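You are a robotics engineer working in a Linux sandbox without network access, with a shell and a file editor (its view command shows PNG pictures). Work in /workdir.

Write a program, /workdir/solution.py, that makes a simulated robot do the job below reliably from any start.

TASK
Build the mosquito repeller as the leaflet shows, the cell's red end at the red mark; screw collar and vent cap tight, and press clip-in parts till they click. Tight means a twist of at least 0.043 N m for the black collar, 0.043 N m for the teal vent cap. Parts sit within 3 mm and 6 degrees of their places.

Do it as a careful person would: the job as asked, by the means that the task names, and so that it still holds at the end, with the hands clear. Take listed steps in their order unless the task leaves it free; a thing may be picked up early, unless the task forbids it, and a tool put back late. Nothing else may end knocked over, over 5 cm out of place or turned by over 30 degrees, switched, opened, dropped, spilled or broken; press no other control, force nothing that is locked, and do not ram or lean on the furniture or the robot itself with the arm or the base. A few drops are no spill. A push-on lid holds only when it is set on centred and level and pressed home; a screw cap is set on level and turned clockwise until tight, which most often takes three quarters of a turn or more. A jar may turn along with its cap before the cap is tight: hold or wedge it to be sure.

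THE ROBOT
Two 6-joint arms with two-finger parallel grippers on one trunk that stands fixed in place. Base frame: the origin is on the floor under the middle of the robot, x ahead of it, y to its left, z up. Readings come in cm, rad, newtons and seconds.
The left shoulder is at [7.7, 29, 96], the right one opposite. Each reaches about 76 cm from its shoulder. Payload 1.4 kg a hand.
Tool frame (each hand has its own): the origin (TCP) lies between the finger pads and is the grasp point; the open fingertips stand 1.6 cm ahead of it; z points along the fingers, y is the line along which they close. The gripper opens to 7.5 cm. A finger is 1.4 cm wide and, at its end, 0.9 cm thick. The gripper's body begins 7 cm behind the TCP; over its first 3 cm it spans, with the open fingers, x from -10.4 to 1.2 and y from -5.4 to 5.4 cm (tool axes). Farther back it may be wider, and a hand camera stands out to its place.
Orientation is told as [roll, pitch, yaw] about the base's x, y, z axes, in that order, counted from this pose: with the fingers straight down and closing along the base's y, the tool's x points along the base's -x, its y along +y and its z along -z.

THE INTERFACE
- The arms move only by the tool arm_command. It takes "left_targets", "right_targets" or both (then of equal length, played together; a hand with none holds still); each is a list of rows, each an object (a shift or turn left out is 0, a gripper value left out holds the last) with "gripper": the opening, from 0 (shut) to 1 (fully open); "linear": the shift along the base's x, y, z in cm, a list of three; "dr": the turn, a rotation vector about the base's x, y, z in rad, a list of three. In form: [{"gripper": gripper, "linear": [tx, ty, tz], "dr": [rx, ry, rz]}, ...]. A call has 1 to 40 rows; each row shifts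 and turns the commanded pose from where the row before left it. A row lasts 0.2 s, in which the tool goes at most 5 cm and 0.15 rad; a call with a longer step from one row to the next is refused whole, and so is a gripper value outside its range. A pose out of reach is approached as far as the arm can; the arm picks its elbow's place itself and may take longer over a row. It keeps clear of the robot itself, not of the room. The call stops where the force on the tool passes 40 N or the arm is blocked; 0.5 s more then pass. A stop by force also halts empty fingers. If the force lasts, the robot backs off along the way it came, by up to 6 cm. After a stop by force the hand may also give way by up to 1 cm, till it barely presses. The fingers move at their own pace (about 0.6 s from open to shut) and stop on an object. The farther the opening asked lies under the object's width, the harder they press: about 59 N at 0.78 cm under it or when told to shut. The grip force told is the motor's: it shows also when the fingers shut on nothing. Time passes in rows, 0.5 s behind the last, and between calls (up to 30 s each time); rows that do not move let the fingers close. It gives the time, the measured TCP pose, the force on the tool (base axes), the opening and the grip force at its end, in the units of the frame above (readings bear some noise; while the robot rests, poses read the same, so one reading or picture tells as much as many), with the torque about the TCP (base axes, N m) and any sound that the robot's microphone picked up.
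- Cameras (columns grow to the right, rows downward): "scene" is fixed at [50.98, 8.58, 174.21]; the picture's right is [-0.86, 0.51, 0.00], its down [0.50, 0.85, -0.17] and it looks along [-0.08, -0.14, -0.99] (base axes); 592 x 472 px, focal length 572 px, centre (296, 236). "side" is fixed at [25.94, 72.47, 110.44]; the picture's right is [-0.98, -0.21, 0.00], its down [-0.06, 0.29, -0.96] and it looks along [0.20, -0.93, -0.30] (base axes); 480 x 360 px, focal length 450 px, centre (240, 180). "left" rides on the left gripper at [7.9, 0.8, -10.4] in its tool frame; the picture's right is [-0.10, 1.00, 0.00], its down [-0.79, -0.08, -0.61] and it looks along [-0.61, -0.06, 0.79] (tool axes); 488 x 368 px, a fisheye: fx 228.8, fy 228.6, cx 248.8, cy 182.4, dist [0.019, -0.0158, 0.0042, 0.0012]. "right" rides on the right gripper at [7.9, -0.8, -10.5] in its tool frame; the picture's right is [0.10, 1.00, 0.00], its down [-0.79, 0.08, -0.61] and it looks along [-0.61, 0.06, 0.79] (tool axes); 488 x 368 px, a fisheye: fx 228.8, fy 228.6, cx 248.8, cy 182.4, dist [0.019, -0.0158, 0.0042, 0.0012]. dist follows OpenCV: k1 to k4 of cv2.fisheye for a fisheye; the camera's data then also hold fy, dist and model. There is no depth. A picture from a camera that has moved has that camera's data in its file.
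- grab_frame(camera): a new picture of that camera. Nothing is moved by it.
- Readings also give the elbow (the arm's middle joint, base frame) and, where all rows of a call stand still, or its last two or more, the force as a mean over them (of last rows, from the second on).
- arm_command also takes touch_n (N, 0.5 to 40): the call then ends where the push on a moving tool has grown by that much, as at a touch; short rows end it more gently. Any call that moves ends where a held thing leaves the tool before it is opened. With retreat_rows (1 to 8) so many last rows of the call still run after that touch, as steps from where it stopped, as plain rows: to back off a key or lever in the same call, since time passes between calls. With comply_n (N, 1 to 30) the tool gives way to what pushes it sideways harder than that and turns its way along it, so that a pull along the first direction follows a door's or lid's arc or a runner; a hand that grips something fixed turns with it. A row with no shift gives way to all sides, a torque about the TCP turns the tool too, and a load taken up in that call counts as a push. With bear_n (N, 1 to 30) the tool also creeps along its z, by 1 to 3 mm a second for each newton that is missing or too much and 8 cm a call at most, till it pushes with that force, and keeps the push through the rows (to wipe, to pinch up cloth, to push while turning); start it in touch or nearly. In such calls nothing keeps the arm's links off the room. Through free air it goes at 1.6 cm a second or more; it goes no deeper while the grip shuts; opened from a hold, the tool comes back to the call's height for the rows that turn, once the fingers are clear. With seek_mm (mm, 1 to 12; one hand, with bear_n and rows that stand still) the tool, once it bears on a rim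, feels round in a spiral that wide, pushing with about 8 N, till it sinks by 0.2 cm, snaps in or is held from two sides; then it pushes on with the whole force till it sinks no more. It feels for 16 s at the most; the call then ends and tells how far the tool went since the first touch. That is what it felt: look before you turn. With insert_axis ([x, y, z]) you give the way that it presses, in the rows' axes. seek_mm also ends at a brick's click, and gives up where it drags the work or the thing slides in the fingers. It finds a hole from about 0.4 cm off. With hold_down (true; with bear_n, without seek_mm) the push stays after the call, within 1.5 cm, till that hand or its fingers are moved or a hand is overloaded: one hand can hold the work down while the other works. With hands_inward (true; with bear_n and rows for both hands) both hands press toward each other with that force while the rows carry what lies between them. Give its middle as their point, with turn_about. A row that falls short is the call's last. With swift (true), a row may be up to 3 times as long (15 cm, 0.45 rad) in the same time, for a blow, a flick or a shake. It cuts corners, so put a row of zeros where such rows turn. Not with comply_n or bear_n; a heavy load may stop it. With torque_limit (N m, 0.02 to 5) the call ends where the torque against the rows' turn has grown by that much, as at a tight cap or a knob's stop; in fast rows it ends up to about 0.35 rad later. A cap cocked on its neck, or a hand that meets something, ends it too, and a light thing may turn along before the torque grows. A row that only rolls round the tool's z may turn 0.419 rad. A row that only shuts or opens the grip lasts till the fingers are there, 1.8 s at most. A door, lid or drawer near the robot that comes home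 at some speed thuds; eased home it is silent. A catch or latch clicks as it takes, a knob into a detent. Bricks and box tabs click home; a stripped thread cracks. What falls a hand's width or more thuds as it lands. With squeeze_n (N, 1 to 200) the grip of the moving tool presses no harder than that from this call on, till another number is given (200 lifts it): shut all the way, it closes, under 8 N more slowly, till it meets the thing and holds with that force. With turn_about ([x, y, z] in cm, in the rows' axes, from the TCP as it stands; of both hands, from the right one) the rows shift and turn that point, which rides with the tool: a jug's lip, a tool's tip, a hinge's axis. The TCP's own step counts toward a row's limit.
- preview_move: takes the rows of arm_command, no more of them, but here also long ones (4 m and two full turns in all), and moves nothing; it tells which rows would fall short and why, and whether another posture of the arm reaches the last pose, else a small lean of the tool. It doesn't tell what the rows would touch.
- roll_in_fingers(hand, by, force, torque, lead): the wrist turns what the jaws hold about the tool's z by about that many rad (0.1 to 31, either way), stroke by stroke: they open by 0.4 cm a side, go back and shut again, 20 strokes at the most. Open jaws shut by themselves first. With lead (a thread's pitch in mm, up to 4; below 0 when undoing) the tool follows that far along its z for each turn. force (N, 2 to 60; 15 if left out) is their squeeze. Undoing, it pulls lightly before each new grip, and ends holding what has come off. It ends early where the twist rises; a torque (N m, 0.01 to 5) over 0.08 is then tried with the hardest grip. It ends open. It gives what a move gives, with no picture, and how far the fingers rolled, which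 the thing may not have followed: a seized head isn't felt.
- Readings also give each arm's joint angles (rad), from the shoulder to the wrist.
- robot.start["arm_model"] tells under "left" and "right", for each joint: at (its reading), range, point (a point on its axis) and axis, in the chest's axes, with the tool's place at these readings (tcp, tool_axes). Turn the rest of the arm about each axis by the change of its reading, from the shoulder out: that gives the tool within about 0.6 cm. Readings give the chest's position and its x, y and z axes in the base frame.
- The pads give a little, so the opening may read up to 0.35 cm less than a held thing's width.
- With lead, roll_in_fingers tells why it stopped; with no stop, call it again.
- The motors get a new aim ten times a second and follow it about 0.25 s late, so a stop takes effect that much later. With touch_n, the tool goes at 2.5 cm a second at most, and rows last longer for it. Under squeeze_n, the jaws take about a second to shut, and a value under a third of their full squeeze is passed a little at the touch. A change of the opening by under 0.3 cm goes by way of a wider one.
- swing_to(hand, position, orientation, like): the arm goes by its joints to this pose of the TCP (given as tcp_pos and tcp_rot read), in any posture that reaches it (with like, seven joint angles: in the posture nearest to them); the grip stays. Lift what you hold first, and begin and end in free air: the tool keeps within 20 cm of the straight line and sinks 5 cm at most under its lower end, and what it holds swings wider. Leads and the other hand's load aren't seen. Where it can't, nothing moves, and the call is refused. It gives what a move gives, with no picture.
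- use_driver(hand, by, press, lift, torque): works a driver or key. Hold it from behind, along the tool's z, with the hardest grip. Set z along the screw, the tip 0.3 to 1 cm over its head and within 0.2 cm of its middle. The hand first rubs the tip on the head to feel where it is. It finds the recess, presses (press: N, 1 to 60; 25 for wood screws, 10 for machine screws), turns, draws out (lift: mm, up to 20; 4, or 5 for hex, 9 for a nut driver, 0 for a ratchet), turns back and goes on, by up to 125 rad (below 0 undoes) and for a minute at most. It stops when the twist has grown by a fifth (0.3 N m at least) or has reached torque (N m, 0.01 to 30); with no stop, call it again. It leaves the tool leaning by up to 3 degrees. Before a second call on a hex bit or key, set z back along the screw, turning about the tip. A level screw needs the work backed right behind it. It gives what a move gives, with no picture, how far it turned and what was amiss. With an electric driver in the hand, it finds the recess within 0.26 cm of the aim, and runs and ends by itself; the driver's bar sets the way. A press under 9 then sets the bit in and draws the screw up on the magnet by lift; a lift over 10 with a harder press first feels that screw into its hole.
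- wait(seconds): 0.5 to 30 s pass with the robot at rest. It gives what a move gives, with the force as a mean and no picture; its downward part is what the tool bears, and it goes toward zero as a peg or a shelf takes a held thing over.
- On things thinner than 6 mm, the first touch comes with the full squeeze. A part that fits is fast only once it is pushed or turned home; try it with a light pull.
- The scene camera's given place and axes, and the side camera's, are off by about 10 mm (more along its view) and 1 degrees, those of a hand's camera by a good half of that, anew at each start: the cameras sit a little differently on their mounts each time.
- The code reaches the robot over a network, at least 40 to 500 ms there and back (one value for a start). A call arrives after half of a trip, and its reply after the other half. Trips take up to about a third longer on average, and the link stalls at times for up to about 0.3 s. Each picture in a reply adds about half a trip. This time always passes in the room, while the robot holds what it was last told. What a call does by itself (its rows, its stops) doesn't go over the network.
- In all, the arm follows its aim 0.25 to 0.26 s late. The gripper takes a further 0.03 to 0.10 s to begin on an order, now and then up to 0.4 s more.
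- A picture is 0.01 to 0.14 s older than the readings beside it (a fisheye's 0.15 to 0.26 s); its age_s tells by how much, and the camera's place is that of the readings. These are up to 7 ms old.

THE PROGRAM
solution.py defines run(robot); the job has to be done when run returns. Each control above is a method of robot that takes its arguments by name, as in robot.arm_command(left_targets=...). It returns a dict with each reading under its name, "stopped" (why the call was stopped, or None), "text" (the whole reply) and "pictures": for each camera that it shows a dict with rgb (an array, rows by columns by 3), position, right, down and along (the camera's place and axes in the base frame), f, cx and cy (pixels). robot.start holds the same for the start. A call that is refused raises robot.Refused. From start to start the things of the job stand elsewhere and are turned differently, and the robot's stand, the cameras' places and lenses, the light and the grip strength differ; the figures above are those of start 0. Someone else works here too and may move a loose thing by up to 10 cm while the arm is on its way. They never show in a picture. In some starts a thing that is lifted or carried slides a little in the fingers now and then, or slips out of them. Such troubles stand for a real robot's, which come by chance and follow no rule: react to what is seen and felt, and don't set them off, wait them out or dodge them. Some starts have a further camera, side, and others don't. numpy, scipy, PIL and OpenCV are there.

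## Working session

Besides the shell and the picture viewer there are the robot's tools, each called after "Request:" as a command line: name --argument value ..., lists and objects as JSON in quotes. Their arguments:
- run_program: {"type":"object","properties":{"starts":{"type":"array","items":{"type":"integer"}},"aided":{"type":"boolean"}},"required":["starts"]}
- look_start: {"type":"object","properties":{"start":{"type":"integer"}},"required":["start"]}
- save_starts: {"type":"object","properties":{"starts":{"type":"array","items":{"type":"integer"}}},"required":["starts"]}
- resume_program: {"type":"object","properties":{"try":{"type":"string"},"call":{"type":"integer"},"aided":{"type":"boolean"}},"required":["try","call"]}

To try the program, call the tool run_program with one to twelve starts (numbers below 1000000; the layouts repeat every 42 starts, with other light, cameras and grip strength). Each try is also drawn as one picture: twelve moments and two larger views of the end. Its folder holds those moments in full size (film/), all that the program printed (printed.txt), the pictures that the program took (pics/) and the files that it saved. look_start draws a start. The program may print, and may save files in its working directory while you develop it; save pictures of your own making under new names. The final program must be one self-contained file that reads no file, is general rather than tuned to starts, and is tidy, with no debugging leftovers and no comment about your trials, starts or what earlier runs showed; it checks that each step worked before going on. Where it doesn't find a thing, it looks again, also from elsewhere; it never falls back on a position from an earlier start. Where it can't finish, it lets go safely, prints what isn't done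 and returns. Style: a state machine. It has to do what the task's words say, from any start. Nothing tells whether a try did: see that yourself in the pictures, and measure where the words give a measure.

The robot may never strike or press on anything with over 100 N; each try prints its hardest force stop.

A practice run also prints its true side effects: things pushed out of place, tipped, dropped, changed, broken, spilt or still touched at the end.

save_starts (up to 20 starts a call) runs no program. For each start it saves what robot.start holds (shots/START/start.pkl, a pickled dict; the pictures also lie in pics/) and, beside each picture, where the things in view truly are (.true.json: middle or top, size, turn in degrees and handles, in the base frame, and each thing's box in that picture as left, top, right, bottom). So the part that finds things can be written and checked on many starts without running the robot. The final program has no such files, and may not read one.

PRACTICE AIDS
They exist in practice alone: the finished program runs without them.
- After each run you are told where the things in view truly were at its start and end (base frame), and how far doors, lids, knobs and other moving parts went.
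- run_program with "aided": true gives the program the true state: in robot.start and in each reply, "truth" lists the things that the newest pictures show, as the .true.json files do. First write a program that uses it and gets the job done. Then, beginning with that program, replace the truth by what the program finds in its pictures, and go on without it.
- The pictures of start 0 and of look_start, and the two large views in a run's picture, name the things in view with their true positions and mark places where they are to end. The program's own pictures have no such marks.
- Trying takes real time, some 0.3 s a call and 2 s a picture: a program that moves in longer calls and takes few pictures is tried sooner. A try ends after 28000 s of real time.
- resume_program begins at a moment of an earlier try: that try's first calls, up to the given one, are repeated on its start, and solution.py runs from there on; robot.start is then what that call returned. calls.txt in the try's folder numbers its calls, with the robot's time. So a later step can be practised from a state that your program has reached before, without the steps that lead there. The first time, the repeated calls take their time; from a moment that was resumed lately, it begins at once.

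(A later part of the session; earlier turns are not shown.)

Request:
run_program --starts '[919,884,885,887,891,893,896,901,905,908,916,922]' --aided true

```text
start 919: the program ran to its end; ended at 2035 s after 835 calls; force stops 0; side effects: none; picture: runs/046_start919/film.png
truly, at the start (base frame, cm): weighted heater foot middle [46.4, 14.0, 76.6], turned 89.0 degrees; green heater cell middle [49.8, -28.5, 77.1], turned -90.0 degrees; amber refill middle [41.8, 2.3, 76.5], turned 32.0 degrees; beige wick middle [51.0, -22.0, 79.4], turned -90.0 degrees; teal cell cover middle [38.3, -28.5, 76.8], turned -90.0 degrees; white wick holder middle [36.3, -7.7, 76.5], turned -90.0 degrees; black collar middle [52.7, -33.8, 76.1], turned 24.0 degrees; white heater shell middle [41.7, -9.6, 80.1], turned -5.0 degrees; brown heating ring middle [43.8, -15.7, 77.1], turned -90.0 degrees; teal vent cap middle [33.3, 2.2, 76.2], turned -104.0 degrees; orange button cap middle [39.5, -1.3, 75.8], turned -168.0 degrees; green lamp lens middle [44.0, -36.3, 75.8], turned 75.0 degrees; grey parts pad middle [43.8, -17.5, 75.7], turned -90.0 degrees; mosquito repeller leaflet middle [66.5, -8.0, 88.3], turned -90.0 degrees
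truly, at the end (base frame, cm): weighted heater foot middle [42.1, 16.6, 76.6], turned 87.0 degrees; green heater cell middle [42.2, 18.8, 77.4], turned 87.0 degrees; amber refill middle [41.9, 13.0, 79.7], turned 87.0 degrees; beige wick middle [41.9, 13.0, 81.7], turned 36.0 degrees; teal cell cover middle [42.3, 18.8, 77.9], turned -92.0 degrees; white wick holder middle [41.9, 13.0, 82.5], turned 10.0 degrees; black collar middle [41.9, 13.0, 82.4], turned -16.0 degrees; white heater shell middle [42.0, 13.0, 81.1], turned -93.0 degrees; brown heating ring middle [42.0, 13.0, 84.9], turned -93.0 degrees; teal vent cap middle [42.0, 13.0, 85.4], turned 176.0 degrees; orange button cap middle [44.4, 22.3, 77.6], turned -171.0 degrees; green lamp lens middle [40.4, 22.5, 77.6], turned 6.0 degrees; grey parts pad middle [43.8, -17.5, 75.7], turned -90.0 degrees

start 884: the program ran to its end; ended at 1652 s after 797 calls; force stops 0; side effects: none; picture: runs/046_start884/film.png
truly, at the start (base frame, cm): weighted heater foot middle [41.9, 23.6, 76.6], turned -66.0 degrees; green heater cell middle [44.8, -18.5, 77.1], turned -90.0 degrees; amber refill middle [46.0, -5.7, 79.1], turned -90.0 degrees; beige wick middle [46.0, -12.0, 79.4], turned -90.0 degrees; teal cell cover middle [33.3, -18.5, 76.8], turned -90.0 degrees; white wick holder middle [26.1, 0.1, 75.8], turned 94.0 degrees; black collar middle [32.8, -25.1, 76.1], turned 96.0 degrees; white heater shell middle [46.8, 1.4, 80.1], turned -124.0 degrees; brown heating ring middle [30.4, 23.9, 76.1], turned -168.0 degrees; teal vent cap middle [35.0, 8.5, 77.1], turned 0.0 degrees; orange button cap middle [30.1, 18.6, 75.8], turned 86.0 degrees; green lamp lens middle [38.2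, -28.5, 75.8], turned 55.0 degrees; grey parts pad middle [38.8, -7.5, 75.7], turned -90.0 degrees; mosquito repeller leaflet middle [61.5, 2.0, 88.3], turned -90.0 degrees
truly, at the end (base frame, cm): weighted heater foot middle [41.9, 23.5, 76.6], turned -66.0 degrees; green heater cell middle [42.9, 21.6, 77.4], turned 114.0 degrees; amber refill middle [40.4, 26.8, 79.7], turned -66.0 degrees; beige wick middle [40.4, 26.9, 81.6], turned -52.0 degrees; teal cell cover middle [42.8, 21.5, 77.9], turned 114.0 degrees; white wick holder middle [40.4, 26.8, 82.5], turned 48.0 degrees; black collar middle [40.4, 26.8, 82.4], turned 11.0 degrees; white heater shell middle [40.4, 26.8, 81.1], turned -66.0 degrees; brown heating ring middle [40.4, 26.8, 84.9], turned -66.0 degrees; teal vent cap middle [40.4, 26.8, 85.4], turned -91.0 degrees; orange button cap middle [42.5, 17.4, 77.6], turned 61.0 degrees; green lamp lens middle [46.1, 19.1, 77.6], turned 123.0 degrees; grey parts pad middle [38.8, -7.5, 75.7], turned -90.0 degrees

start 885: the program ran to its end; ended at 2759 s after 1393 calls; force stops 0; side effects: none; picture: runs/046_start885/film.png
truly, at the start (base frame, cm): weighted heater foot middle [56.0, 18.1, 76.6], turned -162.0 degrees; green heater cell middle [59.8, -23.5, 77.1], turned -90.0 degrees; amber refill middle [59.1, -9.8, 79.1], turned -167.0 degrees; beige wick middle [61.0, -17.0, 79.4], turned -90.0 degrees; teal cell cover middle [56.3, -35.1, 75.9], turned 133.0 degrees; white wick holder middle [44.1, 10.9, 75.7], turned 30.0 degrees; black collar middle [50.6, -18.9, 77.5], turned 158.0 degrees; white heater shell middle [60.4, 1.7, 80.1], turned -141.0 degrees; brown heating ring middle [53.8, -10.7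, 77.1], turned -90.0 degrees; teal vent cap middle [50.8, 4.8, 76.2], turned -25.0 degrees; orange button cap middle [46.3, -10.7, 76.6], turned -90.0 degrees; green lamp lens middle [40.6, -23.6, 75.6], turned -90.0 degrees; grey parts pad middle [53.8, -12.5, 75.7], turned -90.0 degrees
truly, at the end (base frame, cm): weighted heater foot middle [48.2, 24.0, 76.6], turned -163.0 degrees; green heater cell middle [46.1, 23.4, 77.4], turned -163.0 degrees; amber refill middle [57.4, 15.2, 76.5], turned -53.0 degrees; beige wick middle [62.4, 18.9, 76.3], turned 128.0 degrees; teal cell cover middle [46.1, 23.4, 77.9], turned 17.0 degrees; white wick holder middle [59.7, 16.9, 76.5], turned 127.0 degrees; black collar middle [59.6, 16.8, 76.5], turned -53.0 degrees; white heater shell middle [51.6, 25.1, 81.1], turned -163.0 degrees; brown heating ring middle [51.7, 11.4, 76.1], turned 24.0 degrees; teal vent cap middle [51.0, -1.6, 77.6], turned 26.0 degrees; orange button cap middle [42.0, 24.2, 77.6], turned -30.0 degrees; green lamp lens middle [43.2, 20.4, 77.6], turned 9.0 degrees; grey parts pad middle [53.8, -12.5, 75.7], turned -90.0 degrees; mosquito repeller leaflet middle [76.5, -3.0, 88.3], turned -90.0 degrees

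start 887: the program ran to its end; ended at 1652 s after 734 calls; force stops 0; side effects: none; picture: runs/046_start887/film.png
truly, at the start (base frame, cm): weighted heater foot middle [41.3, 23.0, 76.6], turned -173.0 degrees; green heater cell middle [49.8, -18.5, 77.1], turned -90.0 degrees; amber refill middle [44.7, 13.3, 76.5], turned -1.0 degrees; beige wick middle [51.0, -12.0, 79.4], turned -90.0 degrees; teal cell cover middle [32.4, -20.5, 76.1], turned 17.0 degrees; white wick holder middle [36.3, 2.3, 76.5], turned -90.0 degrees; black collar middle [52.4, -25.0, 76.3], turned -178.0 degrees; white heater shell middle [52.1, 10.2, 78.7], turned -167.0 degrees; brown heating ring middle [43.8, -5.7, 77.1], turned -90.0 degrees; teal vent cap middle [33.2, -5.1, 77.6], turned -121.0 degrees; orange button cap middle [36.6, 10.8, 75.8], turned -87.0 degrees; green lamp lens middle [37.5, -27.7, 75.8], turned -171.0 degrees; grey parts pad middle [43.8, -7.5, 75.7], turned -90.0 degrees; mosquito repeller leaflet middle [66.5, 2.0, 88.3], turned -90.0 degrees
truly, at the end (base frame, cm): weighted heater foot middle [41.3, 23.0, 76.6], turned -173.0 degrees; green heater cell middle [39.1, 22.8, 77.4], turned -173.0 degrees; amber refill middle [44.9, 23.5, 79.7], turned 7.0 degrees; beige wick middle [44.8, 23.6, 81.7], turned -45.0 degrees; teal cell cover middle [39.1, 22.8, 77.9], turned 7.0 degrees; white wick holder middle [44.9, 23.5, 82.5], turned -88.0 degrees; black collar middle [44.9, 23.5, 82.4], turned 104.0 degrees; white heater shell middle [44.9, 23.5, 81.1], turned -174.0 degrees; brown heating ring middle [44.9, 23.5, 84.9], turned 8.0 degrees; teal vent cap middle [44.9, 23.5, 85.4], turned 41.0 degrees; orange button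 cap middle [35.3, 24.3, 77.6], turned -148.0 degrees; green lamp lens middle [35.8, 20.3, 77.6], turned -25.0 degrees; grey parts pad middle [43.8, -7.5, 75.7], turned -90.0 degrees

start 891: the program ran to its end; ended at 2214 s after 1030 calls; force stops 0; side effects: none; picture: runs/046_start891/film.png
truly, at the start (base frame, cm): weighted heater foot middle [37.1, 27.6, 76.6], turned 157.0 degrees; green heater cell middle [49.8, -13.5, 77.1], turned -90.0 degrees; amber refill middle [49.7, 26.9, 77.7], turned -17.0 degrees; beige wick middle [51.0, -7.0, 79.4], turned -90.0 degrees; teal cell cover middle [38.3, -13.5, 76.8], turned -90.0 degrees; white wick holder middle [52.5, 18.7, 75.7], turned 158.0 degrees; black collar middle [36.1, -20.7, 76.1], turned 172.0 degrees; white heater shell middle [49.6, 3.7, 80.1], turned -156.0 degrees; brown heating ring middle [35.0, 13.4, 76.3], turned -149.0 degrees; teal vent cap middle [42.9, 13.3, 77.1], turned -30.0 degrees; orange button cap middle [49.1, 15.3, 75.8], turned -21.0 degrees; green lamp lens middle [39.2, -24.7, 75.8], turned 120.0 degrees; grey parts pad middle [43.8, -2.5, 75.7], turned -90.0 degrees; mosquito repeller leaflet middle [66.5, 7.0, 88.3], turned -90.0 degrees
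truly, at the end (base frame, cm): weighted heater foot middle [37.1, 27.6, 76.6], turned 157.0 degrees; green heater cell middle [35.0, 28.5, 77.4], turned 157.0 degrees; amber refill middle [40.3, 26.2, 79.7], turned 157.0 degrees; beige wick middle [40.3, 26.2, 81.7], turned -54.0 degrees; teal cell cover middle [35.1, 28.5, 77.9], turned 157.0 degrees; black collar middle [40.3, 26.2, 82.4], turned -147.0 degrees; white heater shell middle [40.4, 26.2, 81.1], turned 157.0 degrees; brown heating ring middle [40.4, 26.2, 84.9], turned -23.0 degrees; teal vent cap middle [40.4, 26.2, 85.4], turned 165.0 degrees; orange button cap middle [32.5, 31.7, 77.6], turned 43.0 degrees; green lamp lens middle [31.0, 28.0, 77.6], turned 102.0 degrees

start 893: the program ran to its end; ended at 1764 s after 813 calls; force stops 0; side effects: none; picture: runs/046_start893/film.png
truly, at the start (base frame, cm): weighted heater foot middle [42.5, 18.4, 76.6], turned -100.0 degrees; green heater cell middle [44.8, -18.5, 77.1], turned -90.0 degrees; amber refill middle [28.2, 4.8, 79.1], turned -44.0 degrees; beige wick middle [46.0, -12.0, 79.4], turned -90.0 degrees; teal cell cover middle [42.1, -27.5, 75.9], turned 114.0 degrees; white wick holder middle [28.8, 13.3, 75.7], turned 178.0 degrees; black collar middle [30.4, -26.3, 76.1], turned 33.0 degrees; white heater shell middle [30.3, 19.6, 78.7], turned -24.0 degrees; brown heating ring middle [38.8, -5.7, 77.1], turned -90.0 degrees; teal vent cap middle [36.0, 5.2, 77.6], turned 88.0 degrees; orange button cap middle [40.9, 9.1, 75.8], turned -5.0 degrees; green lamp lens middle [34.9, -26.0, 75.8], turned -175.0 degrees; grey parts pad middle [38.8, -7.5, 75.7], turned -90.0 degrees; mosquito repeller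 leaflet middle [61.5, 2.0, 88.3], turned -90.0 degrees
truly, at the end (base frame, cm): weighted heater foot middle [42.5, 18.4, 76.6], turned -100.0 degrees; green heater cell middle [42.0, 16.2, 77.4], turned -100.0 degrees; amber refill middle [43.1, 22.0, 79.7], turned -100.0 degrees; beige wick middle [43.0, 22.0, 81.7], turned -63.0 degrees; teal cell cover middle [42.1, 16.2, 77.9], turned -100.0 degrees; black collar middle [43.1, 22.0, 82.4], turned 27.0 degrees; white heater shell middle [43.1, 21.9, 81.1], turned -101.0 degrees; brown heating ring middle [43.1, 21.9, 84.9], turned 80.0 degrees; teal vent cap middle [43.1, 21.9, 85.4], turned -101.0 degrees; orange button cap middle [39.5, 13.0, 77.6], turned -178.0 degrees; green lamp lens middle [43.5, 12.3, 77.6], turned -93.0 degrees; grey parts pad middle [38.8, -7.5, 75.7], turned -90.0 degrees

start 896: the program ran to its end; ended at 1905 s after 925 calls; force stops 0; side effects: none; picture: runs/046_start896/film.png
truly, at the start (base frame, cm): weighted heater foot middle [50.1, 14.0, 76.6], turned 22.0 degrees; green heater cell middle [54.8, -23.5, 77.1], turned -90.0 degrees; amber refill middle [53.5, -10.0, 79.1], turned -12.0 degrees; beige wick middle [56.0, -17.0, 79.4], turned -90.0 degrees; teal cell cover middle [43.3, -23.5, 76.8], turned -90.0 degrees; white wick holder middle [35.5, -3.9, 75.8], turned -87.0 degrees; black collar middle [46.5, -29.9, 76.1], turned -108.0 degrees; white heater shell middle [56.0, -2.7, 80.1], turned -90.0 degrees; brown heating ring middle [48.8, -10.7, 77.1], turned -90.0 degrees; teal vent cap middle [48.3, -2.7, 77.6], turned -90.0 degrees; orange button cap middle [41.3, -10.7, 76.6], turned -90.0 degrees; green lamp lens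 middle [40.5, -31.7, 75.8], turned 98.0 degrees; grey parts pad middle [48.8, -12.5, 75.7], turned -90.0 degrees
truly, at the end (base frame, cm): weighted heater foot middle [44.5, 23.3, 76.6], turned 21.0 degrees; green heater cell middle [46.5, 24.2, 77.4], turned 21.0 degrees; amber refill middle [41.1, 22.1, 79.7], turned 21.0 degrees; beige wick middle [41.1, 22.1, 81.7], turned -112.0 degrees; teal cell cover middle [46.6, 24.1, 77.9], turned 21.0 degrees; white wick holder middle [41.1, 22.1, 82.5], turned 115.0 degrees; black collar middle [41.1, 22.1, 82.4], turned 47.0 degrees; white heater shell middle [41.1, 22.1, 81.1], turned -159.0 degrees; brown heating ring middle [41.1, 22.1, 84.9], turned 21.0 degrees; teal vent cap middle [41.1, 22.1, 85.4], turned -142.0 degrees; orange button cap middle [50.6, 23.5, 77.6], turned 111.0 degrees; green lamp lens middle [49.2, 27.3, 77.6], turned 165.0 degrees; grey parts pad middle [48.8, -12.5, 75.7], turned -90.0 degrees

start 901: the program ran to its end; ended at 1713 s after 767 calls; force stops 0; side effects: none; picture: runs/046_start901/film.png
truly, at the start (base frame, cm): weighted heater foot middle [33.3, 14.6, 76.6], turned -133.0 degrees; green heater cell middle [39.8, -23.5, 77.1], turned -90.0 degrees; amber refill middle [39.1, -11.0, 79.1], turned 135.0 degrees; beige wick middle [41.0, -17.0, 79.4], turned -90.0 degrees; teal cell cover middle [26.7, -32.2, 75.9], turned -96.0 degrees; white wick holder middle [26.3, -2.7, 76.5], turned -90.0 degrees; black collar middle [33.9, -26.5, 77.5], turned -93.0 degrees; white heater shell middle [41.0, -2.7, 80.1], turned -90.0 degrees; brown heating ring middle [20.4, -9.8, 76.4], turned -93.0 degrees; teal vent cap middle [32.2, -8.6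, 77.6], turned 92.0 degrees; orange button cap middle [26.3, -10.7, 76.6], turned -90.0 degrees; green lamp lens middle [36.2, -35.1, 75.8], turned 160.0 degrees; grey parts pad middle [33.8, -12.5, 75.7], turned -90.0 degrees; mosquito repeller leaflet middle [56.5, -3.0, 88.3], turned -90.0 degrees
truly, at the end (base frame, cm): weighted heater foot middle [33.2, 14.7, 76.6], turned -134.0 degrees; green heater cell middle [31.7, 13.0, 77.4], turned -134.0 degrees; amber refill middle [35.7, 17.3, 79.7], turned -134.0 degrees; beige wick middle [35.7, 17.3, 81.7], turned -49.0 degrees; teal cell cover middle [31.7, 13.1, 77.9], turned -134.0 degrees; white wick holder middle [35.7, 17.3, 82.5], turned -141.0 degrees; black collar middle [35.7, 17.3, 82.4], turned 131.0 degrees; white heater shell middle [35.7, 17.2, 81.1], turned 45.0 degrees; brown heating ring middle [35.7, 17.2, 84.9], turned -132.0 degrees; teal vent cap middle [35.7, 17.2, 85.4], turned 14.0 degrees; orange button cap middle [27.7, 11.9, 77.6], turned 134.0 degrees; green lamp lens middle [30.6, 9.1, 77.6], turned 117.0 degrees; grey parts pad middle [33.8, -12.5, 75.7], turned -90.0 degrees

start 905: the program ran to its end; ended at 1907 s after 974 calls; force stops 0; side effects: none; picture: runs/046_start905/film.png
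truly, at the start (base frame, cm): weighted heater foot middle [44.0, 10.0, 76.6], turned -90.0 degrees; green heater cell middle [49.8, -28.5, 77.1], turned -90.0 degrees; amber refill middle [51.0, -15.7, 79.1], turned -90.0 degrees; beige wick middle [51.0, -22.0, 79.4], turned -90.0 degrees; teal cell cover middle [51.6, -41.2, 75.9], turned 80.0 degrees; white wick holder middle [43.7, -0.6, 75.7], turned -119.0 degrees; black collar middle [41.9, -34.5, 76.1], turned -70.0 degrees; white heater shell middle [51.6, -1.6, 79.8], turned 35.0 degrees; brown heating ring middle [53.2, 10.2, 76.1], turned 134.0 degrees; teal vent cap middle [34.0, 1.4, 76.2], turned 103.0 degrees; orange button cap middle [35.6, 13.3, 75.8], turned 129.0 degrees; green lamp lens middle [32.1, -35.7, 75.8], turned -64.0 degrees; grey parts pad middle [43.8, -17.5, 75.7], turned -90.0 degrees; mosquito repeller leaflet middle [66.5, -8.0, 88.3], turned -90.0 degrees
truly, at the end (base frame, cm): weighted heater foot middle [44.0, 10.0, 76.6], turned -90.0 degrees; green heater cell middle [44.0, 7.8, 77.4], turned -91.0 degrees; amber refill middle [44.0, 13.6, 79.7], turned 90.0 degrees; beige wick middle [44.0, 13.6, 81.6], turned -110.0 degrees; teal cell cover middle [44.0, 7.8, 77.9], turned 90.0 degrees; white wick holder middle [44.0, 13.6, 82.5], turned -7.0 degrees; black collar middle [44.0, 13.6, 82.4], turned 161.0 degrees; white heater shell middle [44.0, 13.6, 81.1], turned 89.0 degrees; brown heating ring middle [44.0, 13.6, 84.9], turned -89.0 degrees; teal vent cap middle [44.0, 13.6, 85.4], turned -26.0 degrees; orange button cap middle [42.0, 4.2, 77.6], turned 107.0 degrees; green lamp lens middle [46.0, 4.2, 77.6], turned 78.0 degrees; grey parts pad middle [43.8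, -17.5, 75.7], turned -90.0 degrees

start 908: the program ran to its end; ended at 2339 s after 1104 calls; force stops 0; side effects: none; picture: runs/046_start908/film.png
truly, at the start (base frame, cm): weighted heater foot middle [43.1, 14.6, 76.6], turned -122.0 degrees; green heater cell middle [49.8, -23.5, 77.1], turned -90.0 degrees; amber refill middle [51.0, -10.7, 79.1], turned -90.0 degrees; beige wick middle [51.0, -17.0, 79.4], turned -90.0 degrees; teal cell cover middle [38.3, -23.5, 76.8], turned -90.0 degrees; white wick holder middle [36.3, -2.8, 76.5], turned -90.0 degrees; black collar middle [40.2, -18.2, 77.5], turned -161.0 degrees; white heater shell middle [51.0, -2.7, 80.1], turned -90.0 degrees; brown heating ring middle [30.6, -10.6, 76.4], turned -90.0 degrees; teal vent cap middle [41.5, -6.4, 77.6], turned -164.0 degrees; orange button cap middle [36.3, -10.7, 76.6], turned -90.0 degrees; green lamp lens middle [34.9, -27.8, 75.8], turned 85.0 degrees; grey parts pad middle [43.8, -12.5, 75.7], turned -90.0 degrees; mosquito repeller leaflet middle [66.5, -3.0, 88.3], turned -90.0 degrees
truly, at the end (base frame, cm): weighted heater foot middle [45.3, 13.6, 76.6], turned -78.0 degrees; green heater cell middle [45.6, 11.5, 77.4], turned -78.0 degrees; amber refill middle [44.5, 17.2, 79.7], turned -78.0 degrees; beige wick middle [44.5, 17.2, 81.7], turned -110.0 degrees; teal cell cover middle [45.7, 11.5, 77.9], turned -78.0 degrees; white wick holder middle [44.5, 17.2, 82.5], turned -114.0 degrees; black collar middle [44.5, 17.2, 82.4], turned 69.0 degrees; white heater shell middle [44.5, 17.2, 81.1], turned -78.0 degrees; brown heating ring middle [44.5, 17.2, 84.9], turned -79.0 degrees; teal vent cap middle [44.5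, 17.2, 85.4], turned -2.0 degrees; orange button cap middle [44.5, 7.6, 77.6], turned 166.0 degrees; green lamp lens middle [48.4, 8.4, 77.6], turned -84.0 degrees; grey parts pad middle [43.8, -12.5, 75.7], turned -90.0 degrees

start 916: the program ran to its end; ended at 2765 s after 1203 calls; force stops 0; side effects: mh shell is still touched; picture: runs/046_start916/film.png
truly, at the start (base frame, cm): weighted heater foot middle [27.3, 19.3, 76.6], turned -150.0 degrees; green heater cell middle [39.8, -18.5, 77.1], turned -90.0 degrees; amber refill middle [41.0, -5.7, 79.1], turned -90.0 degrees; beige wick middle [41.0, -12.0, 79.4], turned -90.0 degrees; teal cell cover middle [21.8, -24.8, 76.2], turned -178.0 degrees; white wick holder middle [26.3, 2.3, 76.5], turned -90.0 degrees; black collar middle [31.6, -10.4, 77.5], turned 44.0 degrees; white heater shell middle [41.0, 2.3, 80.1], turned -90.0 degrees; brown heating ring middle [42.7, 12.5, 76.1], turned -116.0 degrees; teal vent cap middle [33.3, 2.3, 77.6], turned -90.0 degrees; orange button cap middle [26.3, -5.7, 76.6], turned -90.0 degrees; green lamp lens middle [34.2, -27.8, 75.8], turned -12.0 degrees; grey parts pad middle [33.8, -7.5, 75.7], turned -90.0 degrees; mosquito repeller leaflet middle [56.5, 2.0, 88.3], turned -90.0 degrees
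truly, at the end (base frame, cm): weighted heater foot middle [27.3, 19.3, 76.6], turned -150.0 degrees; green heater cell middle [27.7, -16.7, 77.3], turned 23.0 degrees; amber refill middle [30.4, 21.1, 79.7], turned 30.0 degrees; beige wick middle [27.4, 19.7, 77.8], turned -146.0 degrees; teal cell cover middle [21.1, -25.0, 75.9], turned -176.0 degrees; white wick holder middle [30.4, 21.1, 82.5], turned -49.0 degrees; black collar middle [30.4, 21.1, 82.4], turned 124.0 degrees; white heater shell middle [30.6, 21.6, 88.5], turned 30.0 degrees; brown heating ring middle [42.7, 12.5, 76.1], turned -116.0 degrees; teal vent cap middle [33.7, 2.3, 77.6], turned -90.0 degrees; orange button cap middle [21.3, 18.1, 77.6], turned 156.0 degrees; green lamp lens middle [30.5, -14.0, 77.2], turned 125.0 degrees; grey parts pad middle [33.9, -7.6, 75.7], turned -90.0 degrees; mosquito repeller leaflet middle [56.5, 2.0, 88.3], turned -90.0 degrees

start 922: the program ran to its end; ended at 1825 s after 869 calls; force stops 0; side effects: none; picture: runs/046_start922/film.png
truly, at the start (base frame, cm): weighted heater foot middle [49.0, 10.0, 76.6], turned -90.0 degrees; green heater cell middle [54.8, -28.5, 77.1], turned -90.0 degrees; amber refill middle [42.9, -15.4, 79.1], turned -155.0 degrees; beige wick middle [56.0, -22.0, 79.4], turned -90.0 degrees; teal cell cover middle [49.4, -35.7, 76.2], turned -132.0 degrees; white wick holder middle [56.5, 9.8, 75.7], turned 85.0 degrees; black collar middle [34.0, -25.4, 76.3], turned -99.0 degrees; white heater shell middle [56.0, -7.7, 80.1], turned -90.0 degrees; brown heating ring middle [44.2, -1.1, 76.1], turned 168.0 degrees; teal vent cap middle [39.1, 9.4, 76.2], turned -25.0 degrees; orange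 button cap middle [51.7, -0.1, 75.8], turned 110.0 degrees; green lamp lens middle [57.7, -40.5, 75.8], turned -160.0 degrees; grey parts pad middle [48.8, -17.5, 75.7], turned -90.0 degrees
truly, at the end (base frame, cm): weighted heater foot middle [46.9, 18.9, 76.6], turned -90.0 degrees; green heater cell middle [46.9, 16.6, 77.4], turned -90.0 degrees; amber refill middle [47.0, 22.5, 79.7], turned 90.0 degrees; beige wick middle [47.0, 22.6, 81.7], turned -170.0 degrees; teal cell cover middle [46.9, 16.7, 77.9], turned -91.0 degrees; white wick holder middle [47.0, 22.5, 82.5], turned -77.0 degrees; black collar middle [47.0, 22.5, 82.4], turned -59.0 degrees; white heater shell middle [47.0, 22.5, 81.1], turned 89.0 degrees; brown heating ring middle [47.0, 22.5, 84.9], turned -89.0 degrees; teal vent cap middle [47.0, 22.5, 85.4], turned 142.0 degrees; orange button cap middle [44.9, 13.1, 77.6], turned -48.0 degrees; green lamp lens middle [48.9, 13.1, 77.6], turned 171.0 degrees; grey parts pad middle [48.8, -17.5, 75.7], turned -90.0 degrees
```

```bash
cd /workdir; python3 dev/sm.py 046 | cut -c1-1500
```

```text
== 884 L2
cell#34: rs lF C^ R | cover#114: rs lF +snap R | lens#169: rs lF +snap R | button#234: lF P +snap R | refill#271: rs lF R | holder#346: ls rs30 lF C +snap^ R | collar#442: rs lF screw R | wick#552: lF30 C R | shell#611: lF P +snap R | ring#672: lF +snap R +pop H +snap | cap#721: lF +pop screw R H +snap FINISH#796
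== 885 L3
slide_foot | cell#55: rs lF R | cover#129: rs lF P +snap R | lens#193: rs26 lF +snap R | button#266: rs lF P +snap R | refill#334: rs30 lF R | holder#407: lF +snap R | collar#440: rs ?collar <collar is not where it was> ?collar*3 rs lF screw R | wick#647: rs50 lF40 <fingers missed wick> lF40 R | shell#760: rs40 lF +pop C*15 <heater shell does not find its way in> aside lF +snap R H !stopped in row 8 (left <left arm did not get through: stopped in row 8 (left hand): > H <fingers missed heater shell> H*2 <fingers missed heater shell> H*6 <heater shell is not home yet> ls <CLEAR #1208> | cap#1214: lfree aside | shell#1242: rs50 lF P +snap R | ring#1330: rs30 ls <LIMIT>
== 887 L5
cell#33: rs lF R | cover#115: rs34 lF +snap R | lens#178: rs lF +snap +pop R H +snap | button#248: lF P +snap R | refill#281: ls40 lF R | holder#353: lF +snap R | collar#395: rs30 lF screw R | wick#512: lF40 R | shell#559: lF P +snap R | ring#608: lF +snap R | cap#658: lF +pop screw R H +snap FINISH#733
== 891 L9
cell#33: rs lF R | cover#112: rs lF +snap R | lens#179: rs lF P C~ +pop +snap R H*4 <lamp lens is not home yet> ls rs30 lF C~ P +snap R | button#458: lfree aside ls40 <fingers missed button cap> rs30 ?button lF56 P +snap R | refill#599: lF C^ R | holder#654: lF P +snap R | collar#689: rs lF screw R | wick#800: lF30 R | shell#853: lF P +snap R ?ring*2 | ring#914: lF32 +snap R | cap#956: lF +pop screw R H +snap FINISH#1029
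== 893 L11
cell#33: rs lF R | cover#104: rs ?cover*2 rs lF P +snap R | lens#205: rs lF <lamp lens can't be put in from this side> +snap R | button#280: ls !stopped in row 1 (left <left arm did not get through: stopped in row 1 (left hand): > ls26 lF56 C^ P +snap R | refill#387: lF R | holder#429: lF P +snap R | collar#463: rs lF screw R | wick#576: lF30 R | shell#630: lF P +snap R | ring#682: lF +snap R +pop H +snap | cap#736: lF +pop screw R H +snap FINISH#812
== 896 L14
?holder slide_foot | cell#52: rs lF R | cover#121: rs lF P +snap R | lens#183: rs lF P +snap R | button#245: lF P +snap R | refill#289: rs <no longer in its place: refill> rs lF R | holder#384: ls40 lF P +snap R | collar#448: rs lF <collar can't be put in from this side> screw R | wick#603: rF50 C^*2 R | shell#698: rs30 lF P +snap R | ring#769: rs lF +snap R +pop H +snap | cap#845: lF +pop screw R H +snap FINISH#924
== 901 L19
cell#33: rF C^ R | cover#83: rF P +snap R | lens#116: rF +snap R | button#146: lF P C^ P +snap R | refill#199: lF C^ R | holder#248: lF +snap R | collar#281: rs lF screw R | wick#388: lF30 C^ C C~ R | shell#480: lF P +snap R | ring#535: lfree aside rs50 lF C~*2 +snap R | cap#690: lF +pop screw R H +snap FINISH#766
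== 905 L23
cell#33: rF R <heater cell is not home yet> lF R noloc ?cover noloc | cover#156: rF30 C^ C <cell cover can't be put in from this side> aside rF P +snap R | lens#262: rF <lamp lens can't be put in from this side> P C~ <lamp lens can't be put in from this side> aside rF C^*2 C <lamp lens can't be put in from this side>*2 aside rs lF P +snap R | button#467: lF P +snap R | refill#505: rs lF R | holder#581: lF +snap R | collar#618: rs lF screw R | wick#752: rF30 C^ R | shell#808: lF P +snap R | ring#857: lF P +snap R | cap#899: lF +pop screw R H +snap FINISH#973
== 908 L26
cell#33: rs lF <fingers missed heater cell> lF C~ R <heater cell is not home yet> lF C^ R | cover#217: rs lF +snap R | lens#274: rF C^ P +snap R | button#322: lF P +snap R | refill#359: rs lF R | holder#435: lF P +snap R | collar#476: rs lF C~ screw R | wick#626: rF40 C*2 C^ C <wick can't be put in from this side> aside lF C^ R | shell#784: ls30 lF P +snap R | ring#869: rfree aside rs40 lF +snap,pop R H +snap | cap#986: lF +pop screw +snap +pop R H noloc H <no longer in its place: heater foot> H +snap FINISH#1103
== 916 L34
?cover | cell#33: rs lF !stopped in row 1 (left <left arm did not get through: stopped in row 1 (left hand): > lF !stopped in row 1 (left <left arm did not get through: stopped in row 1 (left hand): > <CLEAR #98> | button#104: lfree !stopped in row 1 (left <left arm did not get through: stopped in row 1 (left hand): > | cell#129: lF !stopped in row 1 (left <left arm did not get through: stopped in row 1 (left hand): > <CLEAR #149> | holder#156: rfree <fingers missed wick holder> | cell#187: ls !stopped in row 1 (left <left arm did not get through: stopped in row 1 (left hand): > <SKIP cell> ?cover | cover#209: rfree <fingers missed cell cover> <no grip takes cell cover to its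 place>*5 <SKIP cover> | lens#288: rs26 rs30 rs rs30 rF C^ C <lamp lens can't be put in from this side> P !right hand out of reach, <right arm did not get through: out of reach> P !right hand out of reach, <right arm did not get through: out of reach> P !right hand out of reach, <right arm did not get through: out of reach> P !right hand out of reach, <right arm did not get through: out of reach> P !right hand out of reach, <right arm did not get through: out of reach> aside <SKIP lens> | button#562: rF <fingers missed button cap> rF <fingers missed button cap> <CLEAR #623> | cell#629: rfree aside | button#658: rF P +snap R | refill#706: lF R noloc | holder#766: lF P C~ P +snap R | collar#831: lF <collar can't be put in from this side> aside lF <collar can't be put in from this side> screw R noloc*2 | wic
== 919 L37
?button slide_foot | cell#56: rs lF R | cover#133: rs lF P +snap R | lens#199: rs lF P +snap R ?button | button#275: lF P +snap R | refill#316: rs lF R | holder#396: lF C^ P +snap R | collar#445: rs lF screw R | wick#577: rF30 R | shell#628: lF P +snap R | ring#687: rs lF +snap R | cap#757: lF +pop screw R H +snap FINISH#834
== 922 L40
?cover slide_foot | cell#52: rs lF R | cover#126: rs35 lF +snap R | lens#198: rs lF <lamp lens can't be put in from this side> P +snap R | button#274: lF P +snap R | refill#315: rs lF R | holder#388: lF C^ +snap R | collar#445: rs40 lF screw R | wick#561: rs50 rs lF40 C^ R | shell#676: rs30 lF +snap R | ring#750: lF +snap R | cap#793: lF +pop screw R H +snap FINISH#868
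```

```bash
cd /workdir && cut -c1-230 runs/046_start916/log.txt | head -150
```

```text
SURVEY #0
  search cover 0.75 [-0.0 0.1 -2.5] tilt 26/42 yaw -179/-178.0
PICK #33 cell right stop tilt=0 5.35
PICK #57 cell left final tilt=0 1.80
   !! stopped in row 1 (left hand): the held thing left the tool
the left arm did not get through: stopped in row 1 (left hand): the held thing left the tool; the commanded pose is now the measured one
RECOVER #68
PICK #78 cell left final tilt=0 3.67
   !! stopped in row 1 (left hand): the held thing left the tool
the left arm did not get through: stopped in row 1 (left hand): the held thing left the tool; the commanded pose is now the measured one
RECOVER #88
CLEAR #98
PICK #104 button left free tilt=0 0.40
   !! stopped in row 1 (left hand): the held thing left the tool
the left arm did not get through: stopped in row 1 (left hand): the held thing left the tool; the commanded pose is now the measured one
RECOVER #119
PICK #129 cell left final tilt=0 3.72
   !! stopped in row 1 (left hand): the held thing left the tool
the left arm did not get through: stopped in row 1 (left hand): the held thing left the tool; the commanded pose is now the measured one
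RECOVER #139
CLEAR #149
PICK #156 holder right free tilt=0 0.19
the fingers missed the wick holder
RECOVER #177
PICK #187 cell left stop tilt=0 7.78
   !! stopped in row 1 (left hand): the held thing left the tool
the left arm did not get through: stopped in row 1 (left hand): the held thing left the tool; the commanded pose is now the measured one
RECOVER #198
SKIP cell
  search cover 1.15 [-0.7 -3.4 -1.4] tilt 34/37 yaw -177/-178.0
PICK #209 cover right free tilt=15 2.45
the fingers missed the cell cover
RECOVER #230
no grip takes the cell cover to its place
RECOVER #240
no grip takes the cell cover to its place
RECOVER #248
no grip takes the cell cover to its place
RECOVER #256
no grip takes the cell cover to its place
RECOVER #264
no grip takes the cell cover to its place
RECOVER #273
SKIP cover
PICK #288 lens right stop tilt=26 6.53
PICK #323 lens right stop tilt=30 8.62
PICK #364 lens right stop tilt=10 13.93
PICK #396 lens right stop tilt=30 8.37
PICK #424 lens right final tilt=0 1.23
CAUGHT #448 [-1.9 -0.9 9.2] r1.1/0.8 err [2.6 -1.1 1.4] t2 5.44 1.82 z2.5-4.1 t2 y-123
  rub 1 1 [3.4,0.0,-2.1]
CAUGHT #454 [-7.7 -1.2 5.6] r1.1/0.8 err [-0.8 -0.3 -3.2] t1 5.17 1.75 z2.5-4.2 t2 y-123
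the lamp lens can't be put in from this side
RECOVER #454
PRESS #471 [1.2 1.1 3.2] r1.2/1.0 err [-0.5 0.1 -3.4] t1 6.04 2.06 z2.4-4.0 t0 y-101
   !!  right hand out of reach, approached as far as the arm can: row 3 (row 3: the arm would meet the robot's body; short by 0.6 cm and 0.017 rad)
the right arm did not get through: out of reach
RECOVER #474
PRESS #490 [1.1 0.9 2.4] r1.2/1.0 err [-0.8 0.4 -4.1] t2 6.04 2.06 z2.4-4.0 t0 y-101
   !!  right hand out of reach, approached as far as the arm can: row 3 (row 3: the arm would meet the robot's body; short by 0.6 cm and 0.017 rad)
the right arm did not get through: out of reach
RECOVER #493
PRESS #510 [2.1 0.7 2.3] r1.2/1.0 err [-1.0 0.9 -4.1] t1 6.17 2.09 z2.4-4.0 t1 y-101
   !!  right hand out of reach, approached as far as the arm can: row 3 (row 3: the arm would meet the robot's body; short by 0.6 cm and 0.017 rad)
the right arm did not get through: out of reach
RECOVER #513
PRESS #526 [1.4 1.2 2.1] r1.3/1.0 err [-1.7 0.4 -4.2] t1 6.17 2.09 z2.4-4.0 t1 y-101
   !!  right hand out of reach, approached as far as the arm can: row 3 (row 3: the arm would meet the robot's body; short by 0.6 cm and 0.017 rad)
the right arm did not get through: out of reach
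RECOVER #529
PRESS #543 [1.3 1.0 3.5] r1.2/1.0 err [-1.8 0.6 -3.7] t1 6.17 2.09 z2.5-4.2 t1 y-101
   !!  right hand out of reach, approached as far as the arm can: row 3 (row 3: the arm would meet the robot's body; short by 0.4 cm and 0.0 rad)
the right arm did not get through: out of reach
RECOVER #546
PUT_ASIDE #548
SKIP lens
PICK #562 button right final tilt=20 6.21
the fingers missed the button cap
RECOVER #583
PICK #592 button right final tilt=20 7.67
the fingers missed the button cap
RECOVER #614
CLEAR #623
PICK #629 cell right free tilt=0 0.07
PUT_ASIDE #643
PICK #658 button right final tilt=20 5.63
PRESS #694 [0.3 -0.6 2.8] r1.2/1.2 err [-0.3 0.4 -3.1] t1 5.92 -2.15 z2.2-4.1 t6 y-54
   !!  heard: snap
RELEASE #696 [-0.5 1.1 -2.4] r1.2/1.2 err [0.1 0.1 -2.3] t1 5.80 -1.96 z1.8-3.5 t3 y-54
PICK #706 refill left final tilt=10 1.28
RELEASE #739 [2.4 0.4 0.2] r1.3/0.7 err [1.2 -0.3 0.2] t3 -3.58 -0.01 z2.0-7.4 t1 y-179
  seen refill 2 0.68 rise -0.08 -3.58 -0.01 z2.0-7.4 t0 y-179
  #754 look l NOLOC [0.0 -0.2 0.1 0.0 -0.0 -0.0] refill 0.77 [6.7 6.5 -0.1 -0.0 -0.0 0.4]
  seen refill 3 0.19 rise 0.02 -3.58 -0.01 z2.0-7.4 t0 y-179
  seen refill 5 0.68 rise -0.10 -3.58 -0.01 z2.0-7.4 t0 y-179
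PICK #766 holder left final tilt=0 1.39
PRESS #793 [2.4 -1.3 3.2] r0.8/0.7 err [-0.9 -0.9 -2.9] t4 -3.37 -0.25 z7.3-8.9 t5 y100
CAUGHT #798 [1.5 -2.1 3.1] r0.8/0.7 err [-1.6 -0.4 -3.0] t1 -3.34 -0.38 z7.3-8.9 t5 y100
  rub 0 8 [0.6,0.1,-0.1] [-1.4,1.8,0.4] [-0.5,-0.1,0.2] [0.2,1.3,0.2] [-0.5,0.1,-0.0] [0.8,0.9,-0.1] [-3.5,1.6,0.7] [0.2,-1.1,0.5]
PRESS #818 [0.9 0.8 4.4] r0.9/0.9 err [-0.2 0.2 -1.7] t3 -3.45 0.03 z7.3-8.9 t5 y101
   !!  heard: snap
RELEASE #821 [-0.2 -0.0 -1.2] r0.9/0.9 err [-0.9 -0.5 -1.3] t3 -3.55 -0.15 z6.8-8.3 t4 y101
PICK #831 collar left final tilt=0 0.31
the collar can't be put in from this side
RECOVER #848
PUT_ASIDE #850
PICK #866 collar left final tilt=0 0.31
the collar can't be put in from this side
RECOVER #886
SCREW #913 [-0.5 -0.2 7.4] r0.8/0.7 err [-0.1 -0.3 0.9] t2 -3.67 0.04 z6.9-9.2 t1 y-92
  twists 1.4:0.09 1.3:0.07 1.2:0.06 1.4:0.05 1.3:0.08 1.2:0.05 1.4:0.07 1.3:0.06 0.6:0.06 0.4:0.17 0.1:STOP
RELEASE #946 [-0.2 -1.5 0.6] r0.8/0.7 err [0.3 2.0 0.2] t1 -3.41 -0.11 z6.3-8.6 t2 y-86
  #955 look l NOLOC [-0.1 0.1 -0.0 0.0 0.0 0.0] collar 1.04 [-3.2 -6.4 0.0 0.1 0.1 -0.2]
  seen collar 1 0.11 rise 0.12 -3.58 -0.01 z6.3-8.5 t0 y-86
  #961 look l NOLOC [0.0 0.0 0.0 0.0 0.0 0.0] collar 0.82 [4.5 10.1 0.0 0.1 -0.1 0.1]
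  seen collar 2 0.31 rise -1.55 -3.58 -0.01 z6.3-8.5 t0 y-86
  seen collar 4 0.66 rise -0.22 -3.58 -0.01 z6.3-8.5 t0 y-86
PICK #974 wick left final tilt=20 3.69
CAUGHT #1002 [-8.1 -7.3 62.8] r0.3/0.9 err [3.3 -2.5 1.0] t3 -4.22 -0.11 z8.5-17.1 t4 y125
CAUGHT #1021 [-1.2 -1.1 61.4] r0.6/1.3 err [5.1 -3.1 0.6] t2 -3.69 0.40 z8.5-17.0 t11 y124
  rub 0 8 [1.6,-0.6,-0.3] [-0.0,0.2,0.2] [0.8,-1.8,-0.6] [1.5,2.8,0.1] [0.1,-2.7,-0.2] [4.4,1.6,0.3] [0.3,1.5,-0.1] [4.5,-4.3,-0.7]
RELEASE #1041 [3.5 3.4 -3.0] r-0.1/0.6 err [13.1 -2.6 -3.7] t2 -2.56 1.36 z2.7-10.7 t26 y123
  seen wick 2 0.33 rise -0.29 -2.09 1.78 z2.3-10.7 t17 y126
  #1058 look l NOLOC [-0.0 -0.0 0.0 -0.0 -0.1 -0.0] wick -0.19 [7.3 7.6 0.0 0.1 -0.2 0.1]
  seen wick 3 0.18 rise -1.17 -2.09 1.78 z2.3-10.7 t17 y126
  seen wick 5 -0.25 rise 0.09 -2.09 1.78 z2.3-10.7 t17 y126
the wick is not home yet
  search wick 0.87 [-143.8 125.4 -61.6] tilt 90/17 yaw 90/-24.0
  search wick None 
the wick is not where it was
RECOVER #1073
  search wick None 
  search wick 0.94 [2.5 5.6 -0.3] tilt 11/17 yaw 1/-24.0
  #1108 look l NOLOC [0.0 0.0 0.0 0.0 0.0 0.0]
  search wick 1.13 [-62.0 39.2 -61.6] tilt 90/17 yaw 58/-24.0
no grip takes the wick to its place
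RECOVER #1108
  search wick 0.94 [-59.5 39.4 -61.6] tilt 90/17 yaw -150/-24.0
no grip takes the wick to its place
RECOVER #1116
  search wick 0.76 [-38.3 53.2 -57.9] tilt 89/17 yaw 119/-24.0
no grip takes the wick to its place
RECOVER #1124
  #1133 look l NOLOC [0.0 0.0 0.0 0.0 0.0 0.0]
  search wick 0.86 [-60.0 52.4 -37.4] tilt 90/17 yaw -151/-24.0
PICK #1133 wick left stop tilt=33 28.60
the fingers missed the wick
RECOVER #1152
SKIP wick
PICK #1162 shell left final tilt=0 0.31
```

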